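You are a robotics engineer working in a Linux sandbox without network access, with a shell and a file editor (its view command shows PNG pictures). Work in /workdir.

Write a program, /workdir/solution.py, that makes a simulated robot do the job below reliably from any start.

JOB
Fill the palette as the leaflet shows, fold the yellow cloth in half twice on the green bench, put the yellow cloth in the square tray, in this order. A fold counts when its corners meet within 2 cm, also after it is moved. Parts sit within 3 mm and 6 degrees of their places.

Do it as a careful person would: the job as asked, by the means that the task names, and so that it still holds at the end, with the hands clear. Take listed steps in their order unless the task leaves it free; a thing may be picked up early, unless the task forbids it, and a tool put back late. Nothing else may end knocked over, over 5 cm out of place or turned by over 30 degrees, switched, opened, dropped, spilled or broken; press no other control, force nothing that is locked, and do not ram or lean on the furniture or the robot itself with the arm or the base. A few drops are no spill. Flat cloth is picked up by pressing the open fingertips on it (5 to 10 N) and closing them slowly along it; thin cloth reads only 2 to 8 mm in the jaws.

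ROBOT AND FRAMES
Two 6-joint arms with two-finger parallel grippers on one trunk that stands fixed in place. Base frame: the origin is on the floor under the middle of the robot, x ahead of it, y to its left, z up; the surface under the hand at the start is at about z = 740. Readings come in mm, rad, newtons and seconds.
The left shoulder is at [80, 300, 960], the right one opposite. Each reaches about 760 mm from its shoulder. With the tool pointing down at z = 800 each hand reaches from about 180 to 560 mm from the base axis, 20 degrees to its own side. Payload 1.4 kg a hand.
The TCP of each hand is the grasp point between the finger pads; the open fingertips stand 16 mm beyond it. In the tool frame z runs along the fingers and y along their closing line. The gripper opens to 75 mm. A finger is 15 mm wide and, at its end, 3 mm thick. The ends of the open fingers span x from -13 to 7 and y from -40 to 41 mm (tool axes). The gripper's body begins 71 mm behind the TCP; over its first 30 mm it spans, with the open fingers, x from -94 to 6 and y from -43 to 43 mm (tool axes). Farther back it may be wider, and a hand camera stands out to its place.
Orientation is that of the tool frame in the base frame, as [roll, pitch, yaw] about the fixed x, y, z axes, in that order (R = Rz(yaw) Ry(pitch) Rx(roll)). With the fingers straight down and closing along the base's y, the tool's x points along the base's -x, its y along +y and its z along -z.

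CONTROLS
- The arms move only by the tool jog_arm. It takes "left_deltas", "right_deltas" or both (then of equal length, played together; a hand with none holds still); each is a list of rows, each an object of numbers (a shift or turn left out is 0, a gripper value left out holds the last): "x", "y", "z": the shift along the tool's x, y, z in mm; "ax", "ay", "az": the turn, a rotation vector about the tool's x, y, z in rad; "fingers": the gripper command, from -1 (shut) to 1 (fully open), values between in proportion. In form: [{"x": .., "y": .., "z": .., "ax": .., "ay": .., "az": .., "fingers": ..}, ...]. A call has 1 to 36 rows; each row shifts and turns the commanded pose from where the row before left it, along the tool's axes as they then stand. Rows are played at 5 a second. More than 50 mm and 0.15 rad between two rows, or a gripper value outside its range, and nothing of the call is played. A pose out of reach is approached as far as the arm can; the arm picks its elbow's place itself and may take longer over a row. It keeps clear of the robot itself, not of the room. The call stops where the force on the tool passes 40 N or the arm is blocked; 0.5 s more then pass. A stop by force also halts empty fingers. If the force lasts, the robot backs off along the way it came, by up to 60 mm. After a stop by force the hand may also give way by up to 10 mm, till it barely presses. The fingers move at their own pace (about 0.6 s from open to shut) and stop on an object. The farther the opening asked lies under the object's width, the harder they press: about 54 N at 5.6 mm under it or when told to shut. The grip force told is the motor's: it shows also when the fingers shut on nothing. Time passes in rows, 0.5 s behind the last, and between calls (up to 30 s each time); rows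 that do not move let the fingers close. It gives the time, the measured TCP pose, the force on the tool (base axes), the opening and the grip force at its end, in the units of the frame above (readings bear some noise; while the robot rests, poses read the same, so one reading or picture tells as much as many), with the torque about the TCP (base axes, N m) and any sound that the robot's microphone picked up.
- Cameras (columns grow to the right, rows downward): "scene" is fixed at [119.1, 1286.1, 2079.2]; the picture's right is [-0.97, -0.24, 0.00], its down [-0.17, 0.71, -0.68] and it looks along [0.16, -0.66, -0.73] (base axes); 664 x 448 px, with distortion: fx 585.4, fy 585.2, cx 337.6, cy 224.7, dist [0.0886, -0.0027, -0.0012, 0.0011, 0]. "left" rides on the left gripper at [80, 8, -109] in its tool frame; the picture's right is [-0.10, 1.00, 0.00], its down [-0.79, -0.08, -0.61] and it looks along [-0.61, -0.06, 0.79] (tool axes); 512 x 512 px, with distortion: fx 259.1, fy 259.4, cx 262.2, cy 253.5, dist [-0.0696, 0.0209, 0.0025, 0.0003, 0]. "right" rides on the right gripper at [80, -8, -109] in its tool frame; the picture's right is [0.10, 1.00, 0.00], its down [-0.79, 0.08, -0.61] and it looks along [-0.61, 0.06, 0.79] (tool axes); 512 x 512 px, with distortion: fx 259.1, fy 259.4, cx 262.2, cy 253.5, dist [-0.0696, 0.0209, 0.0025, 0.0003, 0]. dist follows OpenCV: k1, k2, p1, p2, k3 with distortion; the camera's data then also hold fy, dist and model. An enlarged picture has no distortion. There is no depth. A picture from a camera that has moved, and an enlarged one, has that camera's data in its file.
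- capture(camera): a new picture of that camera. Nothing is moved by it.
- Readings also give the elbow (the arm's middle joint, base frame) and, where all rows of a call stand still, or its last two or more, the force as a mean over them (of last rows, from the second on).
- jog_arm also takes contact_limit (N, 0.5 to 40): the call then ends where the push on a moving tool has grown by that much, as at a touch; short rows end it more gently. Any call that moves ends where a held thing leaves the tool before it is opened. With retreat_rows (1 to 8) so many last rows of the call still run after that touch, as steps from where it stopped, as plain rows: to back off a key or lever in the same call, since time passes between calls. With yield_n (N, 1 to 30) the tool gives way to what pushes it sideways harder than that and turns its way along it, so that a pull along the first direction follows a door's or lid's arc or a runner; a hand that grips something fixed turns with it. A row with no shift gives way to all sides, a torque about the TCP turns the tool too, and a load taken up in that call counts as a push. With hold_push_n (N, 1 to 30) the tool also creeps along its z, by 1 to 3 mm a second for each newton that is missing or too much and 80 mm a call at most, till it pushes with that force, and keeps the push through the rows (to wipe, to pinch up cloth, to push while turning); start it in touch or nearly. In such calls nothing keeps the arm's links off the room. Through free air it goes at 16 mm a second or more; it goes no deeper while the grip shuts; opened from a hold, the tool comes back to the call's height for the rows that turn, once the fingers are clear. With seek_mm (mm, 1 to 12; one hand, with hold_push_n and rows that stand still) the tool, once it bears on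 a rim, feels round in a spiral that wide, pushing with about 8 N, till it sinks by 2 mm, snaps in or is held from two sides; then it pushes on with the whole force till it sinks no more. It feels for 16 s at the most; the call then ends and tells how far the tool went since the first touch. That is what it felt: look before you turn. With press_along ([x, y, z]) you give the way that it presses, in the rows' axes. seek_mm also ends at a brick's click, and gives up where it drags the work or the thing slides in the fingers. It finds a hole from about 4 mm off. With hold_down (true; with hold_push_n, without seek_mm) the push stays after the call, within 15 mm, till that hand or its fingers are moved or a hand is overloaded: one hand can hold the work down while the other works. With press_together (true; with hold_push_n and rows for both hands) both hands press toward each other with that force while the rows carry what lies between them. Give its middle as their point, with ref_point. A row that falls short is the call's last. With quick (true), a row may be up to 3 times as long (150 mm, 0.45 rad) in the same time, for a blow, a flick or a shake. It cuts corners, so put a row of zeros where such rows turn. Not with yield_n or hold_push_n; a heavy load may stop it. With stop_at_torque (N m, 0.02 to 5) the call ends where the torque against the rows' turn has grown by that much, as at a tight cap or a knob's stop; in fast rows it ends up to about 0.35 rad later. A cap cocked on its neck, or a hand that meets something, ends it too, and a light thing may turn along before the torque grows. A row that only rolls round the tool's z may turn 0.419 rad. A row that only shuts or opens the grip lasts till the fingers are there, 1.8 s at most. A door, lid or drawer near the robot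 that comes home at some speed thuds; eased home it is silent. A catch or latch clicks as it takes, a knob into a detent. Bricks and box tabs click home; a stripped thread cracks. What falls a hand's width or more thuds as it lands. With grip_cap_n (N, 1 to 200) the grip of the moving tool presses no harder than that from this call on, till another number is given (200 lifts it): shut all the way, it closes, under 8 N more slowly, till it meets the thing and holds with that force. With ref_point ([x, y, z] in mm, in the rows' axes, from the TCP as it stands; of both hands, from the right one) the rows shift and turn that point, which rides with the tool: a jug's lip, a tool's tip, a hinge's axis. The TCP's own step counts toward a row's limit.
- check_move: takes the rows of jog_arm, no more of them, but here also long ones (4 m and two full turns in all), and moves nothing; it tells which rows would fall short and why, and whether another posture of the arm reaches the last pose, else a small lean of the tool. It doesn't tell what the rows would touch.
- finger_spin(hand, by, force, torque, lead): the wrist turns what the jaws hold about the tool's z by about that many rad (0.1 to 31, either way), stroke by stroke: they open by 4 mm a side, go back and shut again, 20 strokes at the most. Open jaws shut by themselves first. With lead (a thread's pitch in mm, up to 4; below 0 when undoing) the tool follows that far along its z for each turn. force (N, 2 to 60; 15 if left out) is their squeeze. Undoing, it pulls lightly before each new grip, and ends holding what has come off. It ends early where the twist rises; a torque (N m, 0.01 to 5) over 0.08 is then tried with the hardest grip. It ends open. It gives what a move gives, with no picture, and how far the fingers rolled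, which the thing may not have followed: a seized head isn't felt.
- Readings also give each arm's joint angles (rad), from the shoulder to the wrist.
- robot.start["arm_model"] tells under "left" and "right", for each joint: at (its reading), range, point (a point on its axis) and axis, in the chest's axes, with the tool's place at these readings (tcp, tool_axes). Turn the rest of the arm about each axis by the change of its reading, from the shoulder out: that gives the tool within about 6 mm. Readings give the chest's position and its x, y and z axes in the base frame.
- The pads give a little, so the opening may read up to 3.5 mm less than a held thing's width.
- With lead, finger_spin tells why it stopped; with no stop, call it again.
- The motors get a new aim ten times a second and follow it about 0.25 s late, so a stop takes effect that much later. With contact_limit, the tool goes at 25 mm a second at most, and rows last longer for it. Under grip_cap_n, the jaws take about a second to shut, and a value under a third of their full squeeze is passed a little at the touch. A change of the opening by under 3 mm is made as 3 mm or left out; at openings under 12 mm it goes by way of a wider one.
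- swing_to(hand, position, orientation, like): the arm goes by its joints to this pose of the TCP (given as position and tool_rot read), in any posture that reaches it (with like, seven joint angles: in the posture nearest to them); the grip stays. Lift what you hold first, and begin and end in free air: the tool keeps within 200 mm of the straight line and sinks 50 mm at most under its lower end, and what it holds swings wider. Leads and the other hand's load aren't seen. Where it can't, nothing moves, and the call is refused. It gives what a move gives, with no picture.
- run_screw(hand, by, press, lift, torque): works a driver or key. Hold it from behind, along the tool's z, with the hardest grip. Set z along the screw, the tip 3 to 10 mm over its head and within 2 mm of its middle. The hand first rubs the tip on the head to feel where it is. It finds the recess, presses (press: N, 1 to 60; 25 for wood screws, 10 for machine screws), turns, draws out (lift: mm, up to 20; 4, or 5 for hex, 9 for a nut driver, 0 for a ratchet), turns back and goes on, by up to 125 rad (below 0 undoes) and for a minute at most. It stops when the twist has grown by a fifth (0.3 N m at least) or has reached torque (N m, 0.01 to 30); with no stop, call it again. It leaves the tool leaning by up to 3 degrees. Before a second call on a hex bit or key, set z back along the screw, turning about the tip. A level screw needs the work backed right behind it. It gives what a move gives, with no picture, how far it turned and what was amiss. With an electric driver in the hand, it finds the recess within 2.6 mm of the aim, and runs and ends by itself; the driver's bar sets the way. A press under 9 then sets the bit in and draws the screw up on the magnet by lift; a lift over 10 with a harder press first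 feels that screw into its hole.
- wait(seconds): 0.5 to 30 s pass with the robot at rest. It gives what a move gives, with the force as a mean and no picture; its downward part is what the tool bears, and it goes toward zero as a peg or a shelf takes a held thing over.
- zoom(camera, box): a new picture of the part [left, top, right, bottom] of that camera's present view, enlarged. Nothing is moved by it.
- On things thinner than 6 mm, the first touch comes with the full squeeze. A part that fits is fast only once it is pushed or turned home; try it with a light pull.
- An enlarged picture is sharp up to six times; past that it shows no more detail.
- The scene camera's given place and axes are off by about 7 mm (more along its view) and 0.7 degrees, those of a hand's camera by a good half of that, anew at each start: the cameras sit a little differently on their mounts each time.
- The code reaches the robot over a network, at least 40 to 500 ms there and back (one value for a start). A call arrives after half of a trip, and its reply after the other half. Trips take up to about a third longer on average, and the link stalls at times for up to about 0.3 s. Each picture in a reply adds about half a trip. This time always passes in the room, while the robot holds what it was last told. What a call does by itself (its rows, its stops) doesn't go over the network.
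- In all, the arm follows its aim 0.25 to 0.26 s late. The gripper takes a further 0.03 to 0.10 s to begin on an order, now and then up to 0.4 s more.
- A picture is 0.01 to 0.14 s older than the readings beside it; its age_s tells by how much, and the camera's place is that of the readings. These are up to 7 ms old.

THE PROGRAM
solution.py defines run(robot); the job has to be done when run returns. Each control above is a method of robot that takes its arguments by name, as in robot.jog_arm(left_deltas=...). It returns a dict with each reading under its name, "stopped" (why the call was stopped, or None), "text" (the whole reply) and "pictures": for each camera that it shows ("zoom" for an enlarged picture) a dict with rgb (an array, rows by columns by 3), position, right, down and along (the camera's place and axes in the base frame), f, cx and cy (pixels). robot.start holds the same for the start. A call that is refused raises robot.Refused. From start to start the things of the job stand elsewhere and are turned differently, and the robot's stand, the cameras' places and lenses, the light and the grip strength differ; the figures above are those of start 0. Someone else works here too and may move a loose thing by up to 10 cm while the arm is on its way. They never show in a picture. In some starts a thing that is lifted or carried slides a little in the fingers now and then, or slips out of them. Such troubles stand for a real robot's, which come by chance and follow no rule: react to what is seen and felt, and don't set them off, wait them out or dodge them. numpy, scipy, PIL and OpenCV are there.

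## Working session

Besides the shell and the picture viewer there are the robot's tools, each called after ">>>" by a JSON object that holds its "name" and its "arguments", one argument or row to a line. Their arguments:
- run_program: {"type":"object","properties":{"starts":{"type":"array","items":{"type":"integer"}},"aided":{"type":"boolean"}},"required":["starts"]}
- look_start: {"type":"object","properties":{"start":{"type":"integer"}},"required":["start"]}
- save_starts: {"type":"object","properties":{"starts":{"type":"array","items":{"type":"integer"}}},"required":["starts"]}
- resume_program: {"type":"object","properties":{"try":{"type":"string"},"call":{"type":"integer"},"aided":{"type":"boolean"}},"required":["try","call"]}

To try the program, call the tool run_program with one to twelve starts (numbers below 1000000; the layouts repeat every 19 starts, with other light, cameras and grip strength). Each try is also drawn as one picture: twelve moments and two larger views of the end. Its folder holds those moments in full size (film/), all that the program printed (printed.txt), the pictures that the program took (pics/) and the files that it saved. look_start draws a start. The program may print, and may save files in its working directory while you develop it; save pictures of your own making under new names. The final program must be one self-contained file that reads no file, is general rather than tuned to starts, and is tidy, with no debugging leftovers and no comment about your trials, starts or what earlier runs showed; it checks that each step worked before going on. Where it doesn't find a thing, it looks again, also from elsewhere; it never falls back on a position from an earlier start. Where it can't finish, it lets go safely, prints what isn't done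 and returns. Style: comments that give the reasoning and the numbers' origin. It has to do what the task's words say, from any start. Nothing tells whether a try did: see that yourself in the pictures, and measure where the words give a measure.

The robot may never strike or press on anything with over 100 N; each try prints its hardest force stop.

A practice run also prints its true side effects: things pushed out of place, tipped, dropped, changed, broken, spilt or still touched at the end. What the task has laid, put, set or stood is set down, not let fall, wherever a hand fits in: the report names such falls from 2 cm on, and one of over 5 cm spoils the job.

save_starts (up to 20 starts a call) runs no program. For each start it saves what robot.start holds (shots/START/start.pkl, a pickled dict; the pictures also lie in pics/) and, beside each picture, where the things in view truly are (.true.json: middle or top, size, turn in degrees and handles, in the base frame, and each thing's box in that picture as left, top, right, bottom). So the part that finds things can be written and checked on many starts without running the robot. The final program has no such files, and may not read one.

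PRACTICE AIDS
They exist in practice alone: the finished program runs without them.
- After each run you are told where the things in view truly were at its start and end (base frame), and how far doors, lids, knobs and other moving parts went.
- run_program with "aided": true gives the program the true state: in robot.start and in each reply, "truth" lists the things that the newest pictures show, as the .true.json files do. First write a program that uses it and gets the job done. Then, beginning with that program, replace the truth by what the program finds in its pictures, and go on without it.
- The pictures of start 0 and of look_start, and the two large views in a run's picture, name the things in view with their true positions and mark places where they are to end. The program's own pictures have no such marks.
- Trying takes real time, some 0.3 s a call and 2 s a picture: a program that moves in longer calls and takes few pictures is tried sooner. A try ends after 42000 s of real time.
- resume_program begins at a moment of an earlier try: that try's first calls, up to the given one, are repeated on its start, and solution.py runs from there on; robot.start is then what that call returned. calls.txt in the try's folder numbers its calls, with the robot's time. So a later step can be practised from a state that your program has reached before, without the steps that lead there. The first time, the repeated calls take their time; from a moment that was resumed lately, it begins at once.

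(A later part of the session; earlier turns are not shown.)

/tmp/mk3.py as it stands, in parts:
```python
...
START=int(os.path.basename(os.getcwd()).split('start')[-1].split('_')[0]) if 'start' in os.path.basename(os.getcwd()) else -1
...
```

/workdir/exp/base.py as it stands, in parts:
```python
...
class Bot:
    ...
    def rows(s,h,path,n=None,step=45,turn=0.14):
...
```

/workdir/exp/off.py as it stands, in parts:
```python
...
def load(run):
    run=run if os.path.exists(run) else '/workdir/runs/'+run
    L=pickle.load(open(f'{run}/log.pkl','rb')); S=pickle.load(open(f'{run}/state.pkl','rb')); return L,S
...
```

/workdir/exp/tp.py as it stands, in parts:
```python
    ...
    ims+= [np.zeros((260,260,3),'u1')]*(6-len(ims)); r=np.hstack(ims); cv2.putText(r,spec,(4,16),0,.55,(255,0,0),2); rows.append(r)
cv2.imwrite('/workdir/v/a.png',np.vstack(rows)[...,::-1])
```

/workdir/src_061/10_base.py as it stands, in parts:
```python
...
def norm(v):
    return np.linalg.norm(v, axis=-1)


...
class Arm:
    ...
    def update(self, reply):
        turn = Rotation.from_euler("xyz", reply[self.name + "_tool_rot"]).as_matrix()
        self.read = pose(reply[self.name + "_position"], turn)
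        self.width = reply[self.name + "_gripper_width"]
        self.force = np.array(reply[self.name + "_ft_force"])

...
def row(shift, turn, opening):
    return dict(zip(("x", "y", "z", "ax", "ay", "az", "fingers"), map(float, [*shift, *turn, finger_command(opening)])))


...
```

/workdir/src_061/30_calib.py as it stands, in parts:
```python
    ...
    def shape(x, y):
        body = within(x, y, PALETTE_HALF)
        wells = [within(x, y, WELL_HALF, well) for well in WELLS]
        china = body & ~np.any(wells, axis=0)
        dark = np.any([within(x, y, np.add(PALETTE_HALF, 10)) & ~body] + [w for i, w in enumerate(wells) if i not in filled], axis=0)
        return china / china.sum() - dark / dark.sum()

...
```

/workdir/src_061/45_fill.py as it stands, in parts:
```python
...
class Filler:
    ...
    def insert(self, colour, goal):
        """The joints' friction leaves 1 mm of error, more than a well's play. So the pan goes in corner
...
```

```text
truly, at the end (base frame, mm): china palette middle [264.0, 319.0, 748.0], turned -90.0 degrees; yellow paint pan middle [296.0, 396.0, 757.0], turned -90.0 degrees; orange paint pan middle [296.0, 362.0, 757.0], turned -90.0 degrees; red paint pan middle [296.0, 329.0, 757.0], turned -90.0 degrees; purple paint pan middle [296.0, 295.0, 757.0], turned 90.0 degrees; blue paint pan middle [232.0, 396.0, 757.0], turned 90.0 degrees; green paint pan middle [232.0, 362.0, 757.0], turned -90.0 degrees; brown paint pan middle [233.0, 328.0, 757.0], turned 90.0 degrees; black paint pan middle [232.0, 295.0, 757.0], turned -90.0 degrees; yellow cloth middle [296.0, -273.0, 749.0], its own corners [[222.0, -197.0, 754.0], [214.0, -212.0, 753.0], [219.0, -198.0, 746.0], [222.0, -197.0, 748.0]], 25% lying open; green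 bench top [550.0, 250.0, 740.0], turned -90.0 degrees; square tray top [302.0, -268.0, 745.0], turned -87.0 degrees; pan board middle [415.0, 330.0, 744.0], turned -90.0 degrees
The orange pan sits in its well.
The yellow pan sits in its well.
The purple pan sits in its well.
The red pan sits in its well.
The green pan sits in its well.
Looking again: a pan doesn't go into its well.
The blue pan sits in its well.
The black pan sits in its well.
Looking again: a pan doesn't go into its well.
Looking again: a pan doesn't go into its well.
The brown pan sits in its well.
Spreading the cloth, which covers 31% of its size.
Spreading the cloth, which covers 89% of its size.
First fold, left: the corners are 10 mm apart.
First fold, right: the corners are 37 mm apart.
The cloth is opened up again.
Spreading the cloth, which covers 76% of its size.
First fold, left: the corners are 4 mm apart.
First fold, right: the corners are 9 mm apart.
Second fold: the corners are 19 mm apart.
The cloth is opened up again.
Spreading the cloth, which covers 93% of its size.
First fold, left: the corners are 0 mm apart.
First fold, right: the corners are 2 mm apart.
Second fold: the corners are 18 mm apart.
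In the tray: the corners are 16 mm apart.
The job is done.

start 107: the program ran to its end; ended at 1319 s after 799 calls; force stops 0; side effects: none; picture: runs/061_start107/film.png
truly, at the start (base frame, mm): china palette middle [255.0, 270.0, 748.0], turned -90.0 degrees; yellow paint pan middle [454.0, 303.0, 758.0], turned -136.0 degrees; orange paint pan middle [328.0, 104.0, 749.0], turned -169.0 degrees; red paint pan middle [557.0, 271.0, 749.0], turned 106.0 degrees; purple paint pan middle [368.0, 359.0, 758.0], turned -37.0 degrees; blue paint pan middle [499.0, 251.0, 753.0], turned -172.0 degrees; green paint pan middle [416.0, 96.0, 749.0], turned -173.0 degrees; brown paint pan middle [475.0, 384.0, 758.0], turned 85.0 degrees; black paint pan middle [265.0, 123.0, 749.0], turned -83.0 degrees; yellow cloth middle [399.0, -57.0, 758.0], its own corners [[338.0, -26.0, 741.0], [393.0, -121.0, 741.0], [434.0, -146.0, 741.0], [507.0, 41.0, 742.0]], 25% lying open; green bench top [550.0, 200.0, 740.0], turned -90.0 degrees; square tray top [292.0, -349.0, 745.0], turned -83.0 degrees; pan board middle [415.0, 280.0, 744.0], turned -90.0 degrees; square tray middle [292.0, -349.0, 755.0], turned -83.0 degrees
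truly, at the end (base frame, mm): china palette middle [282.0, 265.0, 748.0], turned -90.0 degrees; yellow paint pan middle [314.0, 341.0, 757.0], turned 90.0 degrees; orange paint pan middle [314.0, 307.0, 757.0], turned 90.0 degrees; red paint pan middle [314.0, 274.0, 757.0], turned 90.0 degrees; purple paint pan middle [314.0, 240.0, 757.0], turned -90.0 degrees; blue paint pan middle [251.0, 341.0, 757.0], turned 90.0 degrees; green paint pan middle [251.0, 308.0, 757.0], turned 90.0 degrees; brown paint pan middle [251.0, 274.0, 757.0], turned 90.0 degrees; black paint pan middle [251.0, 240.0, 757.0], turned -90.0 degrees; yellow cloth middle [287.0, -357.0, 749.0], its own corners [[204.0, -303.0, 747.0], [193.0, -300.0, 749.0], [194.0, -306.0, 758.0], [206.0, -302.0, 746.0]], 27% lying open; green bench top [550.0, 200.0, 740.0], turned -90.0 degrees; square tray top [303.0, -348.0, 745.0], turned -84.0 degrees; pan board middle [418.0, 282.0, 744.0], turned -89.0 degrees; palette leaflet middle [733.0, 258.0, 873.0], turned -91.0 degrees; square tray middle [303.0, -348.0, 755.0], turned -84.0 degrees
The orange pan sits in its well.
The yellow pan sits in its well.
The purple pan sits in its well.
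The red pan sits in its well.
The green pan sits in its well.
The blue pan sits in its well.
The black pan sits in its well.
The brown pan sits in its well.
Spreading the cloth, which covers 26% of its size.
Spreading the cloth, which covers 82% of its size.
Spreading the cloth, which covers 70% of its size.
Spreading the cloth, which covers 104% of its size.
First fold, left: the corners are 8 mm apart.
First fold, right: the corners are 13 mm apart.
Second fold: the corners are 13 mm apart.
In the tray: the corners are 4 mm apart.
The job is done.

start 108: the program ran to its end; ended at 4332 s after 2900 calls; force stops 0; side effects: none; picture: runs/061_start108/film.png
truly, at the start (base frame, mm): china palette middle [255.0, 420.0, 748.0], turned -90.0 degrees; yellow paint pan middle [546.0, 397.0, 749.0], turned -39.0 degrees; orange paint pan middle [370.0, 258.0, 749.0], turned -64.0 degrees; red paint pan middle [481.0, 353.0, 758.0], turned 84.0 degrees; purple paint pan middle [380.0, 524.0, 758.0], turned -90.0 degrees; blue paint pan middle [437.0, 274.0, 749.0], turned 174.0 degrees; green paint pan middle [389.0, 447.0, 758.0], turned 32.0 degrees; brown paint pan middle [450.0, 524.0, 758.0], turned -90.0 degrees; black paint pan middle [306.0, 261.0, 749.0], turned 117.0 degrees; yellow cloth middle [414.0, 134.0, 762.0], its own corners [[350.0, 165.0, 741.0], [386.0, 59.0, 741.0], [440.0, 40.0, 741.0], [502.0, 245.0, 741.0]], 27% lying open; green bench top [550.0, 350.0, 740.0], turned -90.0 degrees; square tray top [283.0, -150.0, 745.0], turned -87.0 degrees; square tray middle [283.0, -150.0, 755.0], turned -87.0 degrees; pan board middle [415.0, 430.0, 744.0], turned -90.0 degrees
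truly, at the end (base frame, mm): china palette middle [255.0, 420.0, 748.0], turned -90.0 degrees; yellow paint pan middle [287.0, 497.0, 757.0], turned 90.0 degrees; orange paint pan middle [287.0, 463.0, 757.0], turned 90.0 degrees; red paint pan middle [287.0, 429.0, 757.0], turned 90.0 degrees; purple paint pan middle [287.0, 395.0, 757.0], turned 90.0 degrees; blue paint pan middle [223.0, 496.0, 757.0], turned -90.0 degrees; green paint pan middle [223.0, 463.0, 757.0], turned 90.0 degrees; brown paint pan middle [223.0, 429.0, 757.0], turned -90.0 degrees; black paint pan middle [223.0, 395.0, 757.0], turned -90.0 degrees; yellow cloth middle [288.0, -164.0, 752.0], its own corners [[225.0, -86.0, 746.0], [222.0, -92.0, 765.0], [247.0, -91.0, 752.0], [225.0, -97.0, 756.0]], 24% lying open; green bench top [550.0, 350.0, 740.0], turned -90.0 degrees; pan board middle [415.0, 430.0, 744.0], turned -90.0 degrees
old: the corners are 16 mm apart.
In the tray: the corners are 22 mm apart.
The cloth is opened up again.
Spreading the cloth, which covers 87% of its size.
First fold, left: the corners are 20 mm apart.
The cloth is opened up again.
Spreading the cloth, which covers 47% of its size.
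Spreading the cloth, which covers 38% of its size.
Looking again: the cloth isn't where it was.
Spreading the cloth, which covers 36% of its size.
Spreading the cloth, which covers 33% of its size.
Spreading the cloth, which covers 45% of its size.
Spreading the cloth, which covers 71% of its size.
Spreading the cloth, which covers 101% of its size.
First fold, left: the corners are 1 mm apart.
First fold, right: the corners are 12 mm apart.
Second fold: the corners are 23 mm apart.
The cloth is opened up again.
Spreading the cloth, which covers 97% of its size.
Spreading the cloth, which covers 98% of its size.
Looking again: the hand fell short.
First fold, left: the corners are 1 mm apart.
First fold, right: the corners are 6 mm apart.
Second fold: the corners are 28 mm apart.
The cloth is opened up again.
Spreading the cloth, which covers 42% of its size.
Spreading the cloth, which covers 44% of its size.
Spreading the cloth, which covers 63% of its size.
Spreading the cloth, which covers 100% of its size.
First fold, left: the corners are 7 mm apart.
First fold, right: the corners are 69 mm apart.
The cloth is opened up again.
Spreading the cloth, which covers 86% of its size.
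Looking again: the cloth isn't where it was.
Spreading the cloth, which covers 83% of its size.
Spreading the cloth, which covers 87% of its size.
First fold, left: the corners are 1 mm apart.
First fold, right: the corners are 18 mm apart.
Looking again: the cloth isn't where it was.
First fold, left: the corners are 0 mm apart.
First fold, right: the corners are 42 mm apart.
The cloth is opened up again.
Spreading the cloth, which covers 38% of its size.
Spreading the cloth, which covers 29% of its size.
Spreading the cloth, which covers 42% of its size.
Spreading the cloth, which covers 45% of its size.
Spreading the cloth, which covers 54% of its size.
Spreading the cloth, which covers 64% of its size.
Spreading the cloth, which covers 92% of its size.
Spreading the cloth, which covers 96% of its size.
First fold, left: the corners are 15 mm apart.
First fold, right: the corners are 18 mm apart.
Second fold: the corners are 17 mm apart.
In the tray: the corners are 12 mm apart.
The job is done.

start 109: the program ran to its end; ended at 2514 s after 1840 calls; force stops 0; side effects: none; picture: runs/061_start109/film.png
truly, at the start (base frame, mm): china palette middle [305.0, 358.0, 748.0], turned -90.0 degrees; yellow paint pan middle [477.0, 335.0, 758.0], turned -20.0 degrees; orange paint pan middle [409.0, 321.0, 758.0], turned -132.0 degrees; red paint pan middle [595.0, 449.0, 749.0], turned -150.0 degrees; purple paint pan middle [403.0, 521.0, 758.0], turned -8.0 degrees; blue paint pan middle [503.0, 401.0, 758.0], turned 39.0 degrees; green paint pan middle [436.0, 452.0, 758.0], turned -143.0 degrees; brown paint pan middle [500.0, 524.0, 758.0], turned -90.0 degrees; black paint pan middle [434.0, 251.0, 749.0], turned -42.0 degrees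; yellow cloth middle [472.0, 133.0, 760.0], its own corners [[409.0, 143.0, 741.0], [489.0, 73.0, 741.0], [540.0, 74.0, 741.0], [497.0, 280.0, 742.0]], 28% lying open; green bench top [600.0, 350.0, 740.0], turned -90.0 degrees; square tray top [352.0, -205.0, 745.0], turned -82.0 degrees; pan board middle [465.0, 430.0, 744.0], turned -90.0 degrees; square tray middle [352.0, -205.0, 755.0], turned -82.0 degrees
truly, at the end (base frame, mm): china palette middle [305.0, 358.0, 748.0], turned -90.0 degrees; yellow paint pan middle [336.0, 436.0, 757.0], turned 90.0 degrees; orange paint pan middle [336.0, 401.0, 757.0], turned 90.0 degrees; red paint pan middle [337.0, 368.0, 757.0], turned -90.0 degrees; purple paint pan middle [337.0, 333.0, 757.0], turned -89.0 degrees; blue paint pan middle [272.0, 436.0, 757.0], turned 91.0 degrees; green paint pan middle [272.0, 401.0, 757.0], turned 90.0 degrees; brown paint pan middle [272.0, 367.0, 757.0], turned 90.0 degrees; black paint pan middle [273.0, 333.0, 757.0], turned -90.0 degrees; yellow cloth middle [354.0, -213.0, 750.0], its own corners [[272.0, -147.0, 751.0], [269.0, -153.0, 751.0], [264.0, -162.0, 760.0], [264.0, -163.0, 753.0]], 27% lying open; green bench top [600.0, 350.0, 740.0], turned -90.0 degrees; square tray top [363.0, -206.0, 745.0], turned -84.0 degrees; pan board middle [465.0, 430.0, 744.0], turned -90.0 degrees
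The orange pan sits in its well.
The yellow pan sits in its well.
The purple pan sits in its well.
The red pan sits in its well.
The green pan sits in its well.
The blue pan sits in its well.
The black pan sits in its well.
The brown pan sits in its well.
Spreading the cloth, which covers 29% of its size.
Spreading the cloth, which covers 88% of its size.
First fold, left: the corners are 9 mm apart.
First fold, right: the corners are 15 mm apart.
Second fold: the corners are 14 mm apart.
In the tray: the corners are 24 mm apart.
The cloth is opened up again.
Spreading the cloth, which covers 94% of its size.
First fold, left: the corners are 7 mm apart.
First fold, right: the corners are 6 mm apart.
Second fold: the corners are 21 mm apart.
The cloth is opened up again.
Spreading the cloth, which covers 55% of its size.
Spreading the cloth, which covers 102% of its size.
First fold, left: the corners are 14 mm apart.
First fold, right: the corners are 38 mm apart.
The cloth is opened up again.
Spreading the cloth, which covers 45% of its size.
Spreading the cloth, which covers 33% of its size.
Spreading the cloth, which covers 53% of its size.
Spreading the cloth, which covers 52% of its size.
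Spreading the cloth, which covers 60% of its size.
Spreading the cloth, which covers 48% of its size.
Spreading the cloth, which covers 84% of its size.
Spreading the cloth, which covers 88% of its size.
Looking again: stopped in row 3 (left hand): the held thing left the tool; the commanded pose is now the measured one.
Spreading the cloth, which covers 91% of its size.
Spreading the cloth, which covers 101% of its size.
First fold, left: the corners are 0 mm apart.
First fold, right: the corners are 19 mm apart.
Second fold: the corners are 19 mm apart.
In the tray: the corners are 19 mm apart.
The job is done.

start 110: the program ran to its end; ended at 5164 s after 3413 calls; force stops 0; side effects: none; picture: runs/061_start110/film.png
truly, at the start (base frame, mm): china palette middle [254.0, 374.0, 748.0], turned -88.0 degrees; yellow paint pan middle [489.0, 409.0, 757.0], turned 120.0 degrees; orange paint pan middle [352.0, 209.0, 749.0], turned 170.0 degrees; red paint pan middle [450.0, 349.0, 758.0], turned 0.0 degrees; purple paint pan middle [395.0, 475.0, 758.0], turned -107.0 degrees; blue paint pan middle [477.0, 278.0, 758.0], turned 24.0 degrees; green paint pan middle [403.0, 286.0, 758.0], turned -10.0 degrees; brown paint pan middle [464.0, 471.0, 758.0], turned 147.0 degrees; black paint pan middle [380.0, 349.0, 758.0], turned -90.0 degrees; yellow cloth middle [345.0, 78.0, 758.0], its own corners [[277.0, 92.0, 741.0], [349.0, 11.0, 741.0], [414.0, 2.0, 741.0], [381.0, 234.0, 748.0]], 32% lying open; green bench top [550.0, 300.0, 740.0], turned -90.0 degrees; square tray top [303.0, -165.0, 745.0], turned -74.0 degrees; pan board middle [415.0, 380.0, 744.0], turned -90.0 degrees; square tray middle [303.0, -165.0, 755.0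], turned -74.0 degrees; palette leaflet middle [702.0, 286.0, 873.0], turned -98.0 degrees
truly, at the end (base frame, mm): china palette middle [254.0, 374.0, 748.0], turned -88.0 degrees; yellow paint pan middle [284.0, 452.0, 757.0], turned 92.0 degrees; orange paint pan middle [285.0, 419.0, 757.0], turned -88.0 degrees; red paint pan middle [285.0, 384.0, 757.0], turned -88.0 degrees; purple paint pan middle [286.0, 350.0, 757.0], turned 92.0 degrees; blue paint pan middle [219.0, 450.0, 757.0], turned 92.0 degrees; green paint pan middle [221.0, 416.0, 757.0], turned -89.0 degrees; brown paint pan middle [222.0, 382.0, 757.0], turned -88.0 degrees; black paint pan middle [222.0, 348.0, 757.0], turned 92.0 degrees; yellow cloth middle [306.0, -177.0, 753.0], its own corners [[211.0, -157.0, 746.0], [216.0, -131.0, 746.0], [210.0, -138.0, 758.0], [215.0, -150.0, 756.0]], 24% lying open; green bench top [550.0, 300.0, 740.0], turned -90.0 degrees; pan board middle [415.0, 380.0, 744.0], turned -90.0 degrees
gain.
Spreading the cloth, which covers 30% of its size.
Spreading the cloth, which covers 31% of its size.
Spreading the cloth, which covers 29% of its size.
Spreading the cloth, which covers 29% of its size.
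Looking again: the jaws don't catch the cloth.
Spreading the cloth, which covers 31% of its size.
Spreading the cloth, which covers 24% of its size.
Spreading the cloth, which covers 47% of its size.
Spreading the cloth, which covers 57% of its size.
Spreading the cloth, which covers 46% of its size.
Spreading the cloth, which covers 59% of its size.
Spreading the cloth, which covers 69% of its size.
Looking again: the cloth isn't where it was.
Spreading the cloth, which covers 70% of its size.
Spreading the cloth, which covers 65% of its size.
Spreading the cloth, which covers 69% of its size.
Spreading the cloth, which covers 86% of its size.
First fold, left: the corners are 36 mm apart.
The cloth is opened up again.
Spreading the cloth, which covers 67% of its size.
Spreading the cloth, which covers 95% of its size.
Spreading the cloth, which covers 101% of its size.
Looking again: the cloth isn't where it was.
Spreading the cloth, which covers 99% of its size.
First fold, left: the corners are 22 mm apart.
The cloth is opened up again.
Spreading the cloth, which covers 27% of its size.
Spreading the cloth, which covers 32% of its size.
Spreading the cloth, which covers 44% of its size.
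Spreading the cloth, which covers 59% of its size.
Spreading the cloth, which covers 58% of its size.
Spreading the cloth, which covers 54% of its size.
Spreading the cloth, which covers 65% of its size.
Spreading the cloth, which covers 51% of its size.
Spreading the cloth, which covers 91% of its size.
Spreading the cloth, which covers 88% of its size.
Spreading the cloth, which covers 90% of its size.
First fold, left: the corners are 13 mm apart.
First fold, right: the corners are 8 mm apart.
Second fold: the corners are 16 mm apart.
In the tray: the corners are 31 mm apart.
The cloth is opened up again.
Spreading the cloth, which covers 29% of its size.
Spreading the cloth, which covers 35% of its size.
Spreading the cloth, which covers 43% of its size.
Spreading the cloth, which covers 90% of its size.
Spreading the cloth, which covers 77% of its size.
First fold, left: the corners are 36 mm apart.
First fold, right: the corners are 4 mm apart.
Second fold: the corners are 8 mm apart.
In the tray: the corners are 25 mm apart.
Not done: fold the cloth twice.

start 111: the program ran to its end; ended at 5381 s after 3133 calls; force stops 0; side effects: none; picture: runs/061_start111/film.png
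truly, at the start (base frame, mm): china palette middle [355.0, 309.0, 748.0], turned -91.0 degrees; yellow paint pan middle [643.0, 360.0, 749.0], turned 142.0 degrees; orange paint pan middle [454.0, 265.0, 758.0], turned -107.0 degrees; red paint pan middle [525.0, 361.0, 758.0], turned -42.0 degrees; purple paint pan middle [473.0, 458.0, 758.0], turned -123.0 degrees; blue paint pan middle [543.0, 240.0, 758.0], turned -95.0 degrees; green paint pan middle [520.0, 179.0, 749.0], turned 113.0 degrees; brown paint pan middle [563.0, 464.0, 755.0], turned 175.0 degrees; black paint pan middle [448.0, 165.0, 749.0], turned 49.0 degrees; yellow cloth middle [425.0, -11.0, 760.0], its own corners [[358.0, 8.0, 741.0], [421.0, -82.0, 741.0], [465.0, -92.0, 741.0], [516.0, 102.0, 744.0]], 23% lying open; green bench top [650.0, 250.0, 740.0], turned -90.0 degrees; square tray top [412.0, -235.0, 745.0], turned -93.0 degrees; pan board middle [516.0, 337.0, 744.0], turned -95.0 degrees; square tray middle [412.0, -235.0, 755.0], turned -93.0 degrees
truly, at the end (base frame, mm): china palette middle [367.0, 311.0, 748.0], turned -91.0 degrees; yellow paint pan middle [400.0, 387.0, 757.0], turned -91.0 degrees; orange paint pan middle [399.0, 353.0, 757.0], turned 89.0 degrees; red paint pan middle [398.0, 319.0, 757.0], turned 89.0 degrees; purple paint pan middle [398.0, 286.0, 757.0], turned 89.0 degrees; blue paint pan middle [337.0, 388.0, 757.0], turned 89.0 degrees; green paint pan middle [336.0, 354.0, 757.0], turned -91.0 degrees; brown paint pan middle [335.0, 320.0, 757.0], turned -91.0 degrees; black paint pan middle [334.0, 287.0, 757.0], turned -91.0 degrees; yellow cloth middle [419.0, -233.0, 752.0], its own corners [[358.0, -145.0, 755.0], [371.0, -150.0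, 750.0], [368.0, -144.0, 749.0], [358.0, -160.0, 765.0]], 24% lying open; green bench top [650.0, 250.0, 740.0], turned -90.0 degrees; pan board middle [513.0, 338.0, 744.0], turned -96.0 degrees
ing the cloth, which covers 103% of its size.
Looking again: the cloth isn't where it was.
Spreading the cloth, which covers 98% of its size.
Spreading the cloth, which covers 102% of its size.
Looking again: the cloth isn't where it was.
Spreading the cloth, which covers 98% of its size.
Spreading the cloth, which covers 103% of its size.
Looking again: the cloth isn't where it was.
Spreading the cloth, which covers 98% of its size.
Spreading the cloth, which covers 103% of its size.
Looking again: the cloth isn't where it was.
Spreading the cloth, which covers 102% of its size.
Spreading the cloth, which covers 87% of its size.
Spreading the cloth, which covers 79% of its size.
Spreading the cloth, which covers 69% of its size.
Spreading the cloth, which covers 69% of its size.
Spreading the cloth, which covers 76% of its size.
Spreading the cloth, which covers 66% of its size.
Spreading the cloth, which covers 75% of its size.
Spreading the cloth, which covers 57% of its size.
Spreading the cloth, which covers 61% of its size.
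Looking again: the cloth isn't where it was.
Spreading the cloth, which covers 61% of its size.
Spreading the cloth, which covers 52% of its size.
Spreading the cloth, which covers 51% of its size.
Spreading the cloth, which covers 64% of its size.
Spreading the cloth, which covers 76% of its size.
Spreading the cloth, which covers 81% of its size.
Spreading the cloth, which covers 89% of its size.
Looking again: the cloth isn't where it was.
Spreading the cloth, which covers 89% of its size.
Spreading the cloth, which covers 75% of its size.
Spreading the cloth, which covers 54% of its size.
Spreading the cloth, which covers 67% of its size.
Spreading the cloth, which covers 44% of its size.
Spreading the cloth, which covers 59% of its size.
Spreading the cloth, which covers 95% of its size.
Spreading the cloth, which covers 95% of its size.
Spreading the cloth, which covers 93% of its size.
Spreading the cloth, which covers 96% of its size.
Looking again: the cloth isn't where it was.
Spreading the cloth, which covers 93% of its size.
Spreading the cloth, which covers 92% of its size.
Spreading the cloth, which covers 101% of its size.
Spreading the cloth, which covers 89% of its size.
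Spreading the cloth, which covers 102% of its size.
First fold, left: the corners are 4 mm apart.
First fold, right: the corners are 20 mm apart.
Second fold: the corners are 17 mm apart.
In the tray: the corners are 17 mm apart.
The job is done.
```

```bash
cd /workdir && cat > exp/endgap.py <<'EOF'
import sys,re,numpy as np
C={100:[[201.0, -174.0, 748.0], [207.0, -169.0, 749.0], [206.0, -180.0, 758.0], [199.0, -177.0, 746.0]],
101:[[270.0, -61.0, 748.0], [270.0, -58.0, 749.0], [278.0, -65.0, 751.0], [270.0, -62.0, 746.0]],
102:[[228.0, -194.0, 749.0], [229.0, -193.0, 759.0], [211.0, -206.0, 763.0], [224.0, -211.0, 751.0]],
103:[[222.0, -243.0, 751.0], [225.0, -241.0, 752.0], [222.0, -252.0, 762.0], [221.0, -245.0, 746.0]],
104:[[319.0, -182.0, 749.0], [315.0, -198.0, 755.0], [314.0, -194.0, 759.0], [336.0, -185.0, 749.0]],
105:[[342.0, -200.0, 747.0], [341.0, -194.0, 754.0], [338.0, -194.0, 753.0], [344.0, -194.0, 750.0]],
106:[[222.0, -197.0, 754.0], [214.0, -212.0, 753.0], [219.0, -198.0, 746.0], [222.0, -197.0, 748.0]],
107:[[204.0, -303.0, 747.0], [193.0, -300.0, 749.0], [194.0, -306.0, 758.0], [206.0, -302.0, 746.0]],
108:[[225.0, -86.0, 746.0], [222.0, -92.0, 765.0], [247.0, -91.0, 752.0], [225.0, -97.0, 756.0]],
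109:[[272.0, -147.0, 751.0], [269.0, -153.0, 751.0], [264.0, -162.0, 760.0], [264.0, -163.0, 753.0]],
110:[[211.0, -157.0, 746.0], [216.0, -131.0, 746.0], [210.0, -138.0, 758.0], [215.0, -150.0, 756.0]],
111:[[358.0, -145.0, 755.0], [371.0, -150.0, 750.0], [368.0, -144.0, 749.0], [358.0, -160.0, 765.0]]}
for n,c in C.items():
    c=np.array(c); D=np.linalg.norm(c[:,None]-c,axis=2); D2=np.linalg.norm((c[:,None]-c)[...,:2],axis=2)
    print(n,'3D %.1f xy %.1f'%(D.max(),D2.max()),'neigh %.1f'%max(D[i,(i+1)%4] for i in range(4)),'diag %.1f %.1f'%(D[0,2],D[1,3]))
EOF
python3 exp/endgap.py; ls runs/061_start104 runs/061_start104/film | head -40; ls runs/061_start104/pics | wc -l; ls -la --time-style=full-iso runs/061_start1*/printed.txt | cut -c30-
```

```text
100 3D 14.2 xy 11.3 neigh 14.2 diag 12.7 11.7
101 3D 10.8 xy 10.6 neigh 10.8 diag 9.4 5.0
102 3D 25.1 xy 22.2 neigh 22.6 diag 25.1 20.3
103 3D 17.5 xy 11.4 neigh 17.5 diag 14.2 8.2
104 3D 25.8 xy 24.7 neigh 25.8 diag 16.4 25.4
105 3D 9.4 xy 7.2 neigh 9.3 diag 9.4 5.0
106 3D 17.7 xy 17.0 neigh 17.0 diag 8.6 17.7
107 3D 17.4 xy 13.2 neigh 17.4 diag 15.2 13.5
108 3D 28.2 xy 25.0 neigh 28.2 diag 23.3 10.7
109 3D 19.2 xy 17.9 neigh 18.0 diag 19.2 11.4
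110 3D 26.5 xy 26.5 neigh 26.5 diag 22.5 21.5
111 3D 24.7 xy 18.9 neigh 24.7 diag 11.7 22.2
runs/061_start104:
calls.txt
film
film.png
pics
printed.txt
solution.py

runs/061_start104/film:
00_0s.png
01_111s.png
02_222s.png
03_532s.png
04_814s.png
05_1249s.png
06_1714s.png
07_2459s.png
08_2881s.png
09_3543s.png
10_4136s.png
11_5010s.png
1196
 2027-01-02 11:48:21.632529226 +0000 runs/061_start100/printed.txt
 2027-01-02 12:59:37.464685504 +0000 runs/061_start101/printed.txt
 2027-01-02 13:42:36.608779770 +0000 runs/061_start102/printed.txt
 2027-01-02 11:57:50.048550001 +0000 runs/061_start103/printed.txt
 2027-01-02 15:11:04.596973772 +0000 runs/061_start104/printed.txt
 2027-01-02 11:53:00.204539407 +0000 runs/061_start105/printed.txt
 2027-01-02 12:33:26.992628105 +0000 runs/061_start106/printed.txt
 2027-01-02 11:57:48.232549935 +0000 runs/061_start107/printed.txt
 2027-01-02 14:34:18.464893140 +0000 runs/061_start108/printed.txt
 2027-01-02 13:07:46.036703361 +0000 runs/061_start109/printed.txt
 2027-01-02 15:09:24.976970131 +0000 runs/061_start110/printed.txt
 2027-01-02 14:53:17.264934762 +0000 runs/061_start111/printed.txt
```

```bash
cd /workdir && for n in 104 108 110 111; do echo "== $n"; sed -e 's/Spreading the cloth, which covers \([0-9]*\)% of its size./s\1/' -e 's/First fold, \(.\)[a-z]*: the corners are \([0-9]*\) mm apart./F1\1=\2/' -e 's/Second fold: the corners are \([0-9]*\) mm apart./F2=\1/' -e 's/In the tray: the corners are \([0-9]*\) mm apart./T=\1/' -e 's/The cloth is opened up again./OPEN\n/' -e "s/Looking again: the cloth isn't where it was./!w/" -e '/sits in its well/d' runs/061_start$n/printed.txt | tr '\n' ' ' | sed 's/OPEN  /OPEN\n/g'; echo; done; head -5 runs/061_start104/calls.txt; sed -n 600,612p runs/061_start104/calls.txt | cut -c1-300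; ls runs/061_start104/pics | tail -6; cat runs/061_start104/pics/$(ls runs/061_start104/pics | grep json | tail -1)
```

```text
== 104
s25 s91 F1l=0 F1r=7 F2=26 OPEN
s25 s35 s43 s39 s46 s69 s42 s75 s58 Looking again: the jaws don't catch the cloth. s58 s81 s99 F1l=1 F1r=27 OPEN
s38 !w s38 s41 s48 s44 s68 s90 s102 s98 s79 s82 s82 s96 F1l=12 F1r=22 OPEN
s39 s91 s104 F1l=3 F1r=1 F2=17 T=22 OPEN
s36 s39 !w s39 s44 s40 s32 !w s31 s35 s83 F1l=35 OPEN
s46 !w s46 s92 Looking again: the jaws don't catch the cloth. s92 s88 s91 F1l=8 F1r=15 F2=12 T=0 The job is done. 
== 108
s27 s83 F1l=9 F1r=15 F2=16 T=22 OPEN
s87 F1l=20 OPEN
s47 s38 !w s36 s33 s45 s71 s101 F1l=1 F1r=12 F2=23 OPEN
s97 s98 Looking again: the hand fell short. F1l=1 F1r=6 F2=28 OPEN
s42 s44 s63 s100 F1l=7 F1r=69 OPEN
s86 !w s83 s87 F1l=1 F1r=18 !w F1l=0 F1r=42 OPEN
s38 s29 s42 s45 s54 s64 s92 s96 F1l=15 F1r=18 F2=17 T=12 The job is done. 
== 110
s39 s91 s92 s88 s86 !w s86 s60 s66 s91 F1l=4 F1r=23 OPEN
s30 s31 s29 s29 Looking again: the jaws don't catch the cloth. s31 s24 s47 s57 s46 s59 s69 !w s70 s65 s69 s86 F1l=36 OPEN
s67 s95 s101 !w s99 F1l=22 OPEN
s27 s32 s44 s59 s58 s54 s65 s51 s91 s88 s90 F1l=13 F1r=8 F2=16 T=31 OPEN
s29 s35 s43 s90 s77 F1l=36 F1r=4 F2=8 T=25 Not done: fold the cloth twice. 
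== 111
s24 s60 s56 s103 F1l=16 F1r=16 F2=31 OPEN
s48 s47 s77 !w s77 s97 s102 s102 !w s98 s103 !w s98 s102 !w s98 s103 !w s98 s103 !w s102 s87 s79 s69 s69 s76 s66 s75 s57 s61 !w s61 s52 s51 s64 s76 s81 s89 !w s89 s75 s54 s67 s44 s59 s95 s95 s93 s96 !w s93 s92 s101 s89 s102 F1l=4 F1r=20 F2=17 T=17 The job is done. 
1 4.4 s jog_arm
2 5.1 s jog_arm
3 6.2 s wait
4 6.2 s capture
5 10.8 s jog_arm
600 775.1 s zoom
601 778.3 s jog_arm
602 785.3 s jog_arm
603 786.7 s jog_arm
604 787.4 s jog_arm
605 788.2 s jog_arm
606 789.1 s jog_arm
607 791.1 s jog_arm
608 796.4 s jog_arm
609 797.9 s jog_arm
610 799.0 s jog_arm
611 800.1 s jog_arm
612 801.5 s jog_arm
993_zoom.json
993_zoom.png
997_zoom.json
997_zoom.png
998_zoom.json
998_zoom.png
{"position": [250.6, -147.7, 1120.9], "right": [-0.0797, 0.9921, 0.0969], "down": [0.755, -0.0034, 0.6557], "along": [0.6509, 0.1255, -0.7488], "f": 429.1, "cx": 90.1, "cy": 448.9, "age_s": 0.102}
```

```bash
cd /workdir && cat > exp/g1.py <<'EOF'
"lists the corner-check pictures of an unaided run"
import sys,json,glob,os,re,numpy as np
def pics(run,n):
    d=f'/workdir/runs/{run}_start{n}'; out=[]
    T={int(l.split()[0]):float(l.split()[1]) for l in open(d+'/calls.txt') if l.split()[0].isdigit()}
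    for f in glob.glob(d+'/pics/*_zoom.json'):
        j=json.load(open(f)); k=int(os.path.basename(f).split('_')[0]); j.update(k=k,png=f[:-4]+'png',t=T.get(k)); out.append(j)
    return sorted(out,key=lambda j:j['k'])
def checks(run,n):
    P=pics(run,n); out=[]
    for i,j in enumerate(P):
        a=np.array(j['along']); R=np.array([j['right'],j['down'],j['along']]).T
        ray=R@np.array([(256-j['cx'])/j['f'],(256-j['cy'])/j['f'],1]); p=np.array(j['position']); s=(742-p[2])/ray[2]; j['at']=p+ray*s; j['dist']=s*np.linalg.norm(ray); j['span']=512/j['f']*j['dist']
    return P
if __name__=='__main__':
    for j in checks(sys.argv[1],sys.argv[2])[int(sys.argv[3]):]: print(j['k'],j['t'],j['f'],j['at'].round()[:2],round(j['dist']),round(j['span']))
EOF
python3 exp/g1.py 061 100 -62; tail -3 runs/061_start100/calls.txt
```

```text
357 601.8 360.2 [213. 343.] 178 253
360 605.2 1156.5 [432. 497.] 193 85
373 622.7 1253.2 [209. 311.] 199 81
374 623.2 347.1 [210. 369.] 169 250
383 640.2 1137.4 [209. 334.] 192 86
384 641.4 358.2 [210. 371.] 175 250
391 653.9 1040.4 [282. 402.] 270 133
392 655.2 967.3 [223. 403.] 265 140
393 655.6 1012.6 [281. 328.] 265 134
394 656.1 940.2 [223. 329.] 259 141
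395 657.7 1033.4 [281. 264.] 276 137
396 659.1 984.2 [237. 265.] 271 141
418 689.1 471.6 [436.  63.] 437 475
419 689.5 470.9 [443.  62.] 461 501
423 702.8 426.2 [522.  27.] 435 523
424 704.2 426.2 [531.  96.] 463 556
457 765.5 472.3 [401.  82.] 437 474
458 766.5 472.8 [409.  81.] 462 501
461 769.8 429.2 [466.  55.] 426 509
462 770.9 429.1 [477. 105.] 454 542
466 780.3 549.3 [424. -26.] 162 151
475 800.2 577.1 [549. 116.] 157 139
500 838.2 475.1 [435.  63.] 439 473
501 839.5 472.6 [444.  63.] 463 502
504 844.1 427.8 [521.  28.] 436 522
505 845.5 429.1 [530.  96.] 465 554
509 853.6 640.9 [302. 241.] 177 141
518 866.2 593.9 [298. -66.] 170 147
534 888.3 576.0 [312. 186.] 274 244
535 890.2 557.0 [320. -80.] 268 246
538 893.2 465.5 [293. 186.] 213 234
539 894.8 442.0 [299. -88.] 210 243
566 940.7 474.6 [359.  66.] 438 472
567 944.1 471.6 [364.  62.] 460 499
571 949.0 429.1 [409.  45.] 420 501
572 950.2 432.2 [414.  78.] 445 528
577 962.6 549.5 [284. 210.] 179 167
582 973.6 557.0 [287. 209.] 186 171
586 978.3 540.6 [ 289. -112.] 187 177
590 985.1 550.9 [ 288. -113.] 191 177
597 995.4 472.3 [ 318. -117.] 181 196
611 1019.2 473.8 [406. -94.] 195 210
622 1031.8 337.3 [309. 155.] 156 238
644 1073.3 470.2 [352. 139.] 436 475
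645 1073.6 471.1 [362. 140.] 461 501
648 1077.5 433.4 [392. 123.] 418 494
649 1078.9 430.2 [425. 160.] 451 537
653 1084.0 547.1 [279. 203.] 179 167
657 1089.2 550.1 [281. 202.] 185 172
685 1133.0 479.4 [363.  42.] 184 196
701 1149.5 470.6 [383. -90.] 442 481
702 1151.0 465.8 [378. -93.] 458 503
706 None 426.9 [ 453. -118.] 435 522
707 None 426.6 [421. -89.] 434 521
711 None 539.7 [290. -16.] 177 168
716 None 552.1 [291. -17.] 185 172
749 None 1041.1 [282. 401.] 269 132
750 None 953.3 [223. 403.] 263 141
751 None 1005.8 [281. 328.] 263 134
752 None 933.9 [223. 328.] 257 141
753 None 1025.6 [281. 264.] 275 137
754 None 976.0 [236. 265.] 270 141
701 1149.5 s jog_arm
702 1151.0 s jog_arm
703 1153.0 s jog_arm
```

```bash
cd /workdir && cat > exp/g2.py <<'EOF'
"contact sheet of corner checks: g2.py RUN size START[:which] ..."
import sys,cv2; sys.path.insert(0,'/workdir/exp'); from g1 import *
def pairs(run,n):
    P=checks(run,n); c=[j for j in P if 525<j['f']<570 and 160<j['span']<182 and 170<j['dist']<200]; out=[]; i=0
    while i<len(c)-1:
        if c[i+1]['k']-c[i]['k']<9 and np.linalg.norm(c[i]['at']-c[i+1]['at'])<12: out.append((c[i],c[i+1])); i+=2
        else: i+=1
    return out
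if __name__=='__main__':
    for n in sys.argv[2:]:
        print(n,[(a['k'],a['at'][:2].round().astype(int).tolist()) for a,b in pairs(sys.argv[1],n)])
EOF
python3 exp/g2.py 061 $(seq 100 111)
```

```text
100 [(577, [284, 210]), (586, [289, -112]), (653, [279, 203]), (711, [290, -16])]
101 [(772, [293, 210]), (781, [287, -100]), (846, [286, 200]), (902, [273, -41]), (1428, [287, 204]), (1435, [293, -102]), (1510, [282, 198]), (1565, [284, -41])]
102 [(675, [293, 180]), (683, [312, -125]), (750, [287, 162]), (767, [287, 161]), (830, [324, -56]), (1439, [283, 176]), (1446, [295, -128]), (1511, [275, 165]), (1526, [275, 165]), (1581, [298, -73]), (2229, [262, 204]), (2237, [295, -102]), (2305, [250, 191]), (2320, [250, 191]), (2380, [276, -78])]
103 [(758, [288, 193]), (831, [287, 190]), (891, [268, -54])]
104 [(553, [295, 199]), (560, [310, -127]), (632, [291, 214]), (648, [292, 213]), (1410, [302, 202]), (1418, [300, -124]), (2156, [290, 233]), (2164, [296, -95]), (2421, [303, 221]), (2428, [304, -106]), (2494, [289, 205]), (2509, [289, 205]), (2565, [320, -26]), (3100, [299, 206]), (3464, [301, 194]), (3473, [308, -130]), (3539, [291, 176]), (3554, [291, 176]), (3614, [365, -64])]
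105 [(657, [284, -106]), (781, [304, -112])]
106 [(894, [295, 204]), (902, [286, -123]), (1016, [305, 217]), (1023, [286, -110]), (1089, [288, 195]), (1104, [288, 194]), (1241, [298, 200]), (1251, [299, -127]), (1317, [286, 182]), (1331, [286, 181]), (1388, [320, -59])]
107 [(641, [276, 194]), (651, [317, -128]), (735, [253, 169]), (791, [291, -69])]
108 [(514, [289, 220]), (522, [281, -97]), (588, [291, 205]), (603, [291, 205]), (663, [301, -20]), (858, [276, 221]), (1261, [294, 231]), (1268, [292, -87]), (1334, [291, 225]), (1350, [290, 225]), (1585, [296, 217]), (1592, [296, -93]), (1672, [284, 211]), (1687, [284, 210]), (1997, [285, 244]), (2004, [281, -75]), (2197, [291, 211]), (2205, [296, -105]), (2247, [297, 212]), (2254, [281, -96]), (2748, [274, 254]), (2755, [300, -64]), (2820, [261, 246]), (2834, [261, 247]), (2894, [325, 17])]
109 [(519, [310, 236]), (526, [300, -93]), (594, [302, 223]), (653, [311, -6]), (862, [292, 229]), (870, [299, -101]), (937, [281, 220]), (952, [281, 220]), (1157, [294, 255]), (1166, [278, -83]), (1719, [287, 237]), (1727, [288, -95]), (1791, [279, 226]), (1807, [279, 226]), (1864, [313, -13])]
110 [(889, [302, 226]), (896, [278, -93]), (1806, [278, 254]), (2047, [287, 210]), (2754, [254, 207]), (2761, [304, -105]), (2830, [254, 198]), (2844, [254, 199]), (2899, [302, -19]), (3322, [316, 194]), (3331, [315, -122]), (3395, [307, 203]), (3452, [282, -49])]
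111 [(690, [293, -112]), (3012, [274, -101])]
```

```bash
cd /workdir && sed -i "s/525<j\['f'\]<570 and 160<j\['span'\]<182 and 170<j\['dist'\]<200/505<j['f']<590 and 158<j['span']<186 and 168<j['dist']<205/" exp/g2.py && python3 exp/g2.py 061 103 105 111 && cat > exp/g3.py <<'EOF'
"g3.py RUN size START:k,k,k ... -> v/a.png, one row each"
import sys,cv2; sys.path.insert(0,'/workdir/exp'); from g2 import *
run,size=sys.argv[1],int(sys.argv[2]); rows=[]
for arg in sys.argv[3:]:
    n,ks=arg.split(':'); P={a['k']:(a,b) for a,b in pairs(run,n)}; row=[]
    for k in ks.split(','):
        for j in P[int(k)]:
            im=cv2.imread(j['png'])[96:416,96:416]; im=cv2.resize(im,(size,size),interpolation=cv2.INTER_AREA); cv2.putText(im,f"{n}/{j['k']}",(3,14),0,.45,(0,0,255),1); row.append(im)
    rows.append(np.hstack(row))
w=max(r.shape[1] for r in rows); cv2.imwrite('/workdir/v/a.png',np.vstack([np.pad(r,((0,0),(0,w-r.shape[1]),(0,0))) for r in rows]))
EOF
python3 exp/g3.py 061 320 102:2305,2320,2380 104:3539,3554,3614 108:2820,2834,2894
```

```text
103 [(758, [288, 193]), (766, [284, -101]), (831, [287, 190]), (891, [268, -54])]
105 [(649, [310, 225]), (657, [284, -106]), (774, [291, 222]), (781, [304, -112]), (850, [281, 205]), (907, [306, -9])]
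111 [(680, [298, 227]), (690, [293, -112]), (760, [288, 216]), (775, [288, 216]), (3004, [311, 237]), (3012, [274, -101]), (3080, [304, 213]), (3096, [304, 213]), (3152, [356, 1])]
```

View /workdir/v/a.png

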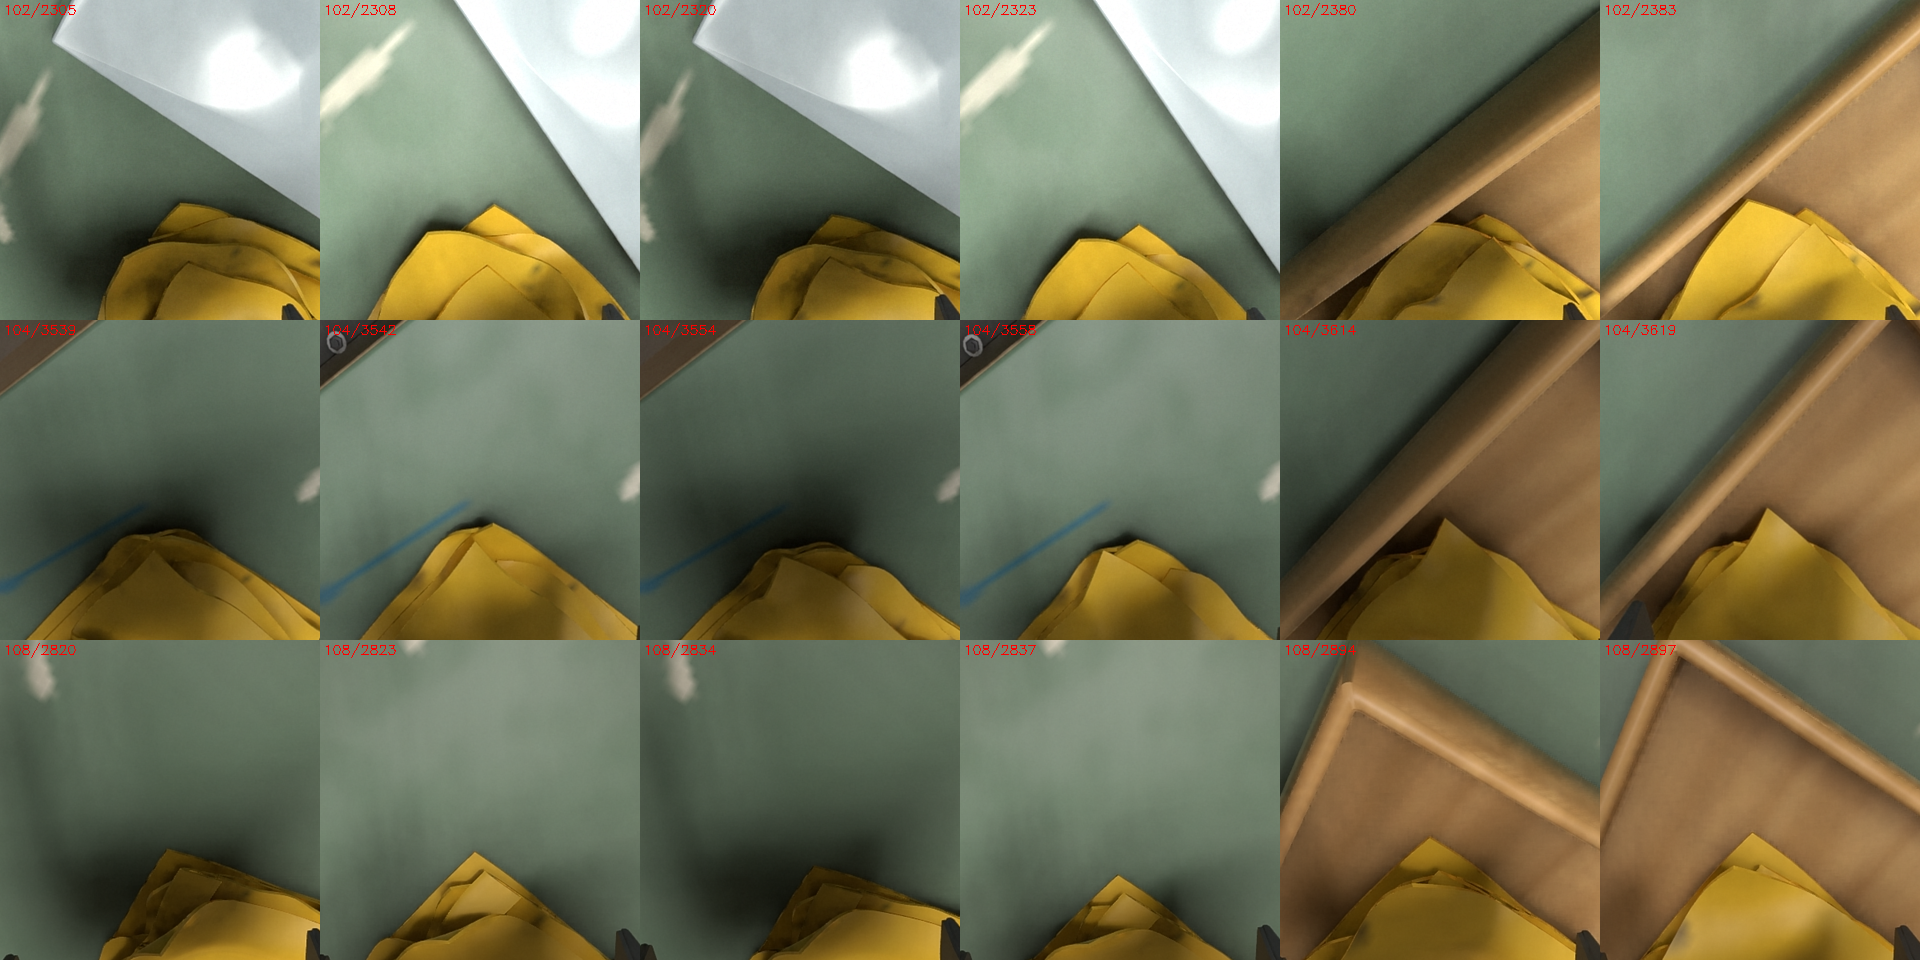

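```bash
cd /workdir && sed -i 's/\[96:416,96:416\]/[215:512,100:412]/' exp/g3.py && python3 exp/g3.py 061 310 101:846,902,1565 102:767,830,1581 104:2494,2509,2565 108:588,603,663 109:594,653,1864 110:2844,2899,3452
```

```text
(no output)
```

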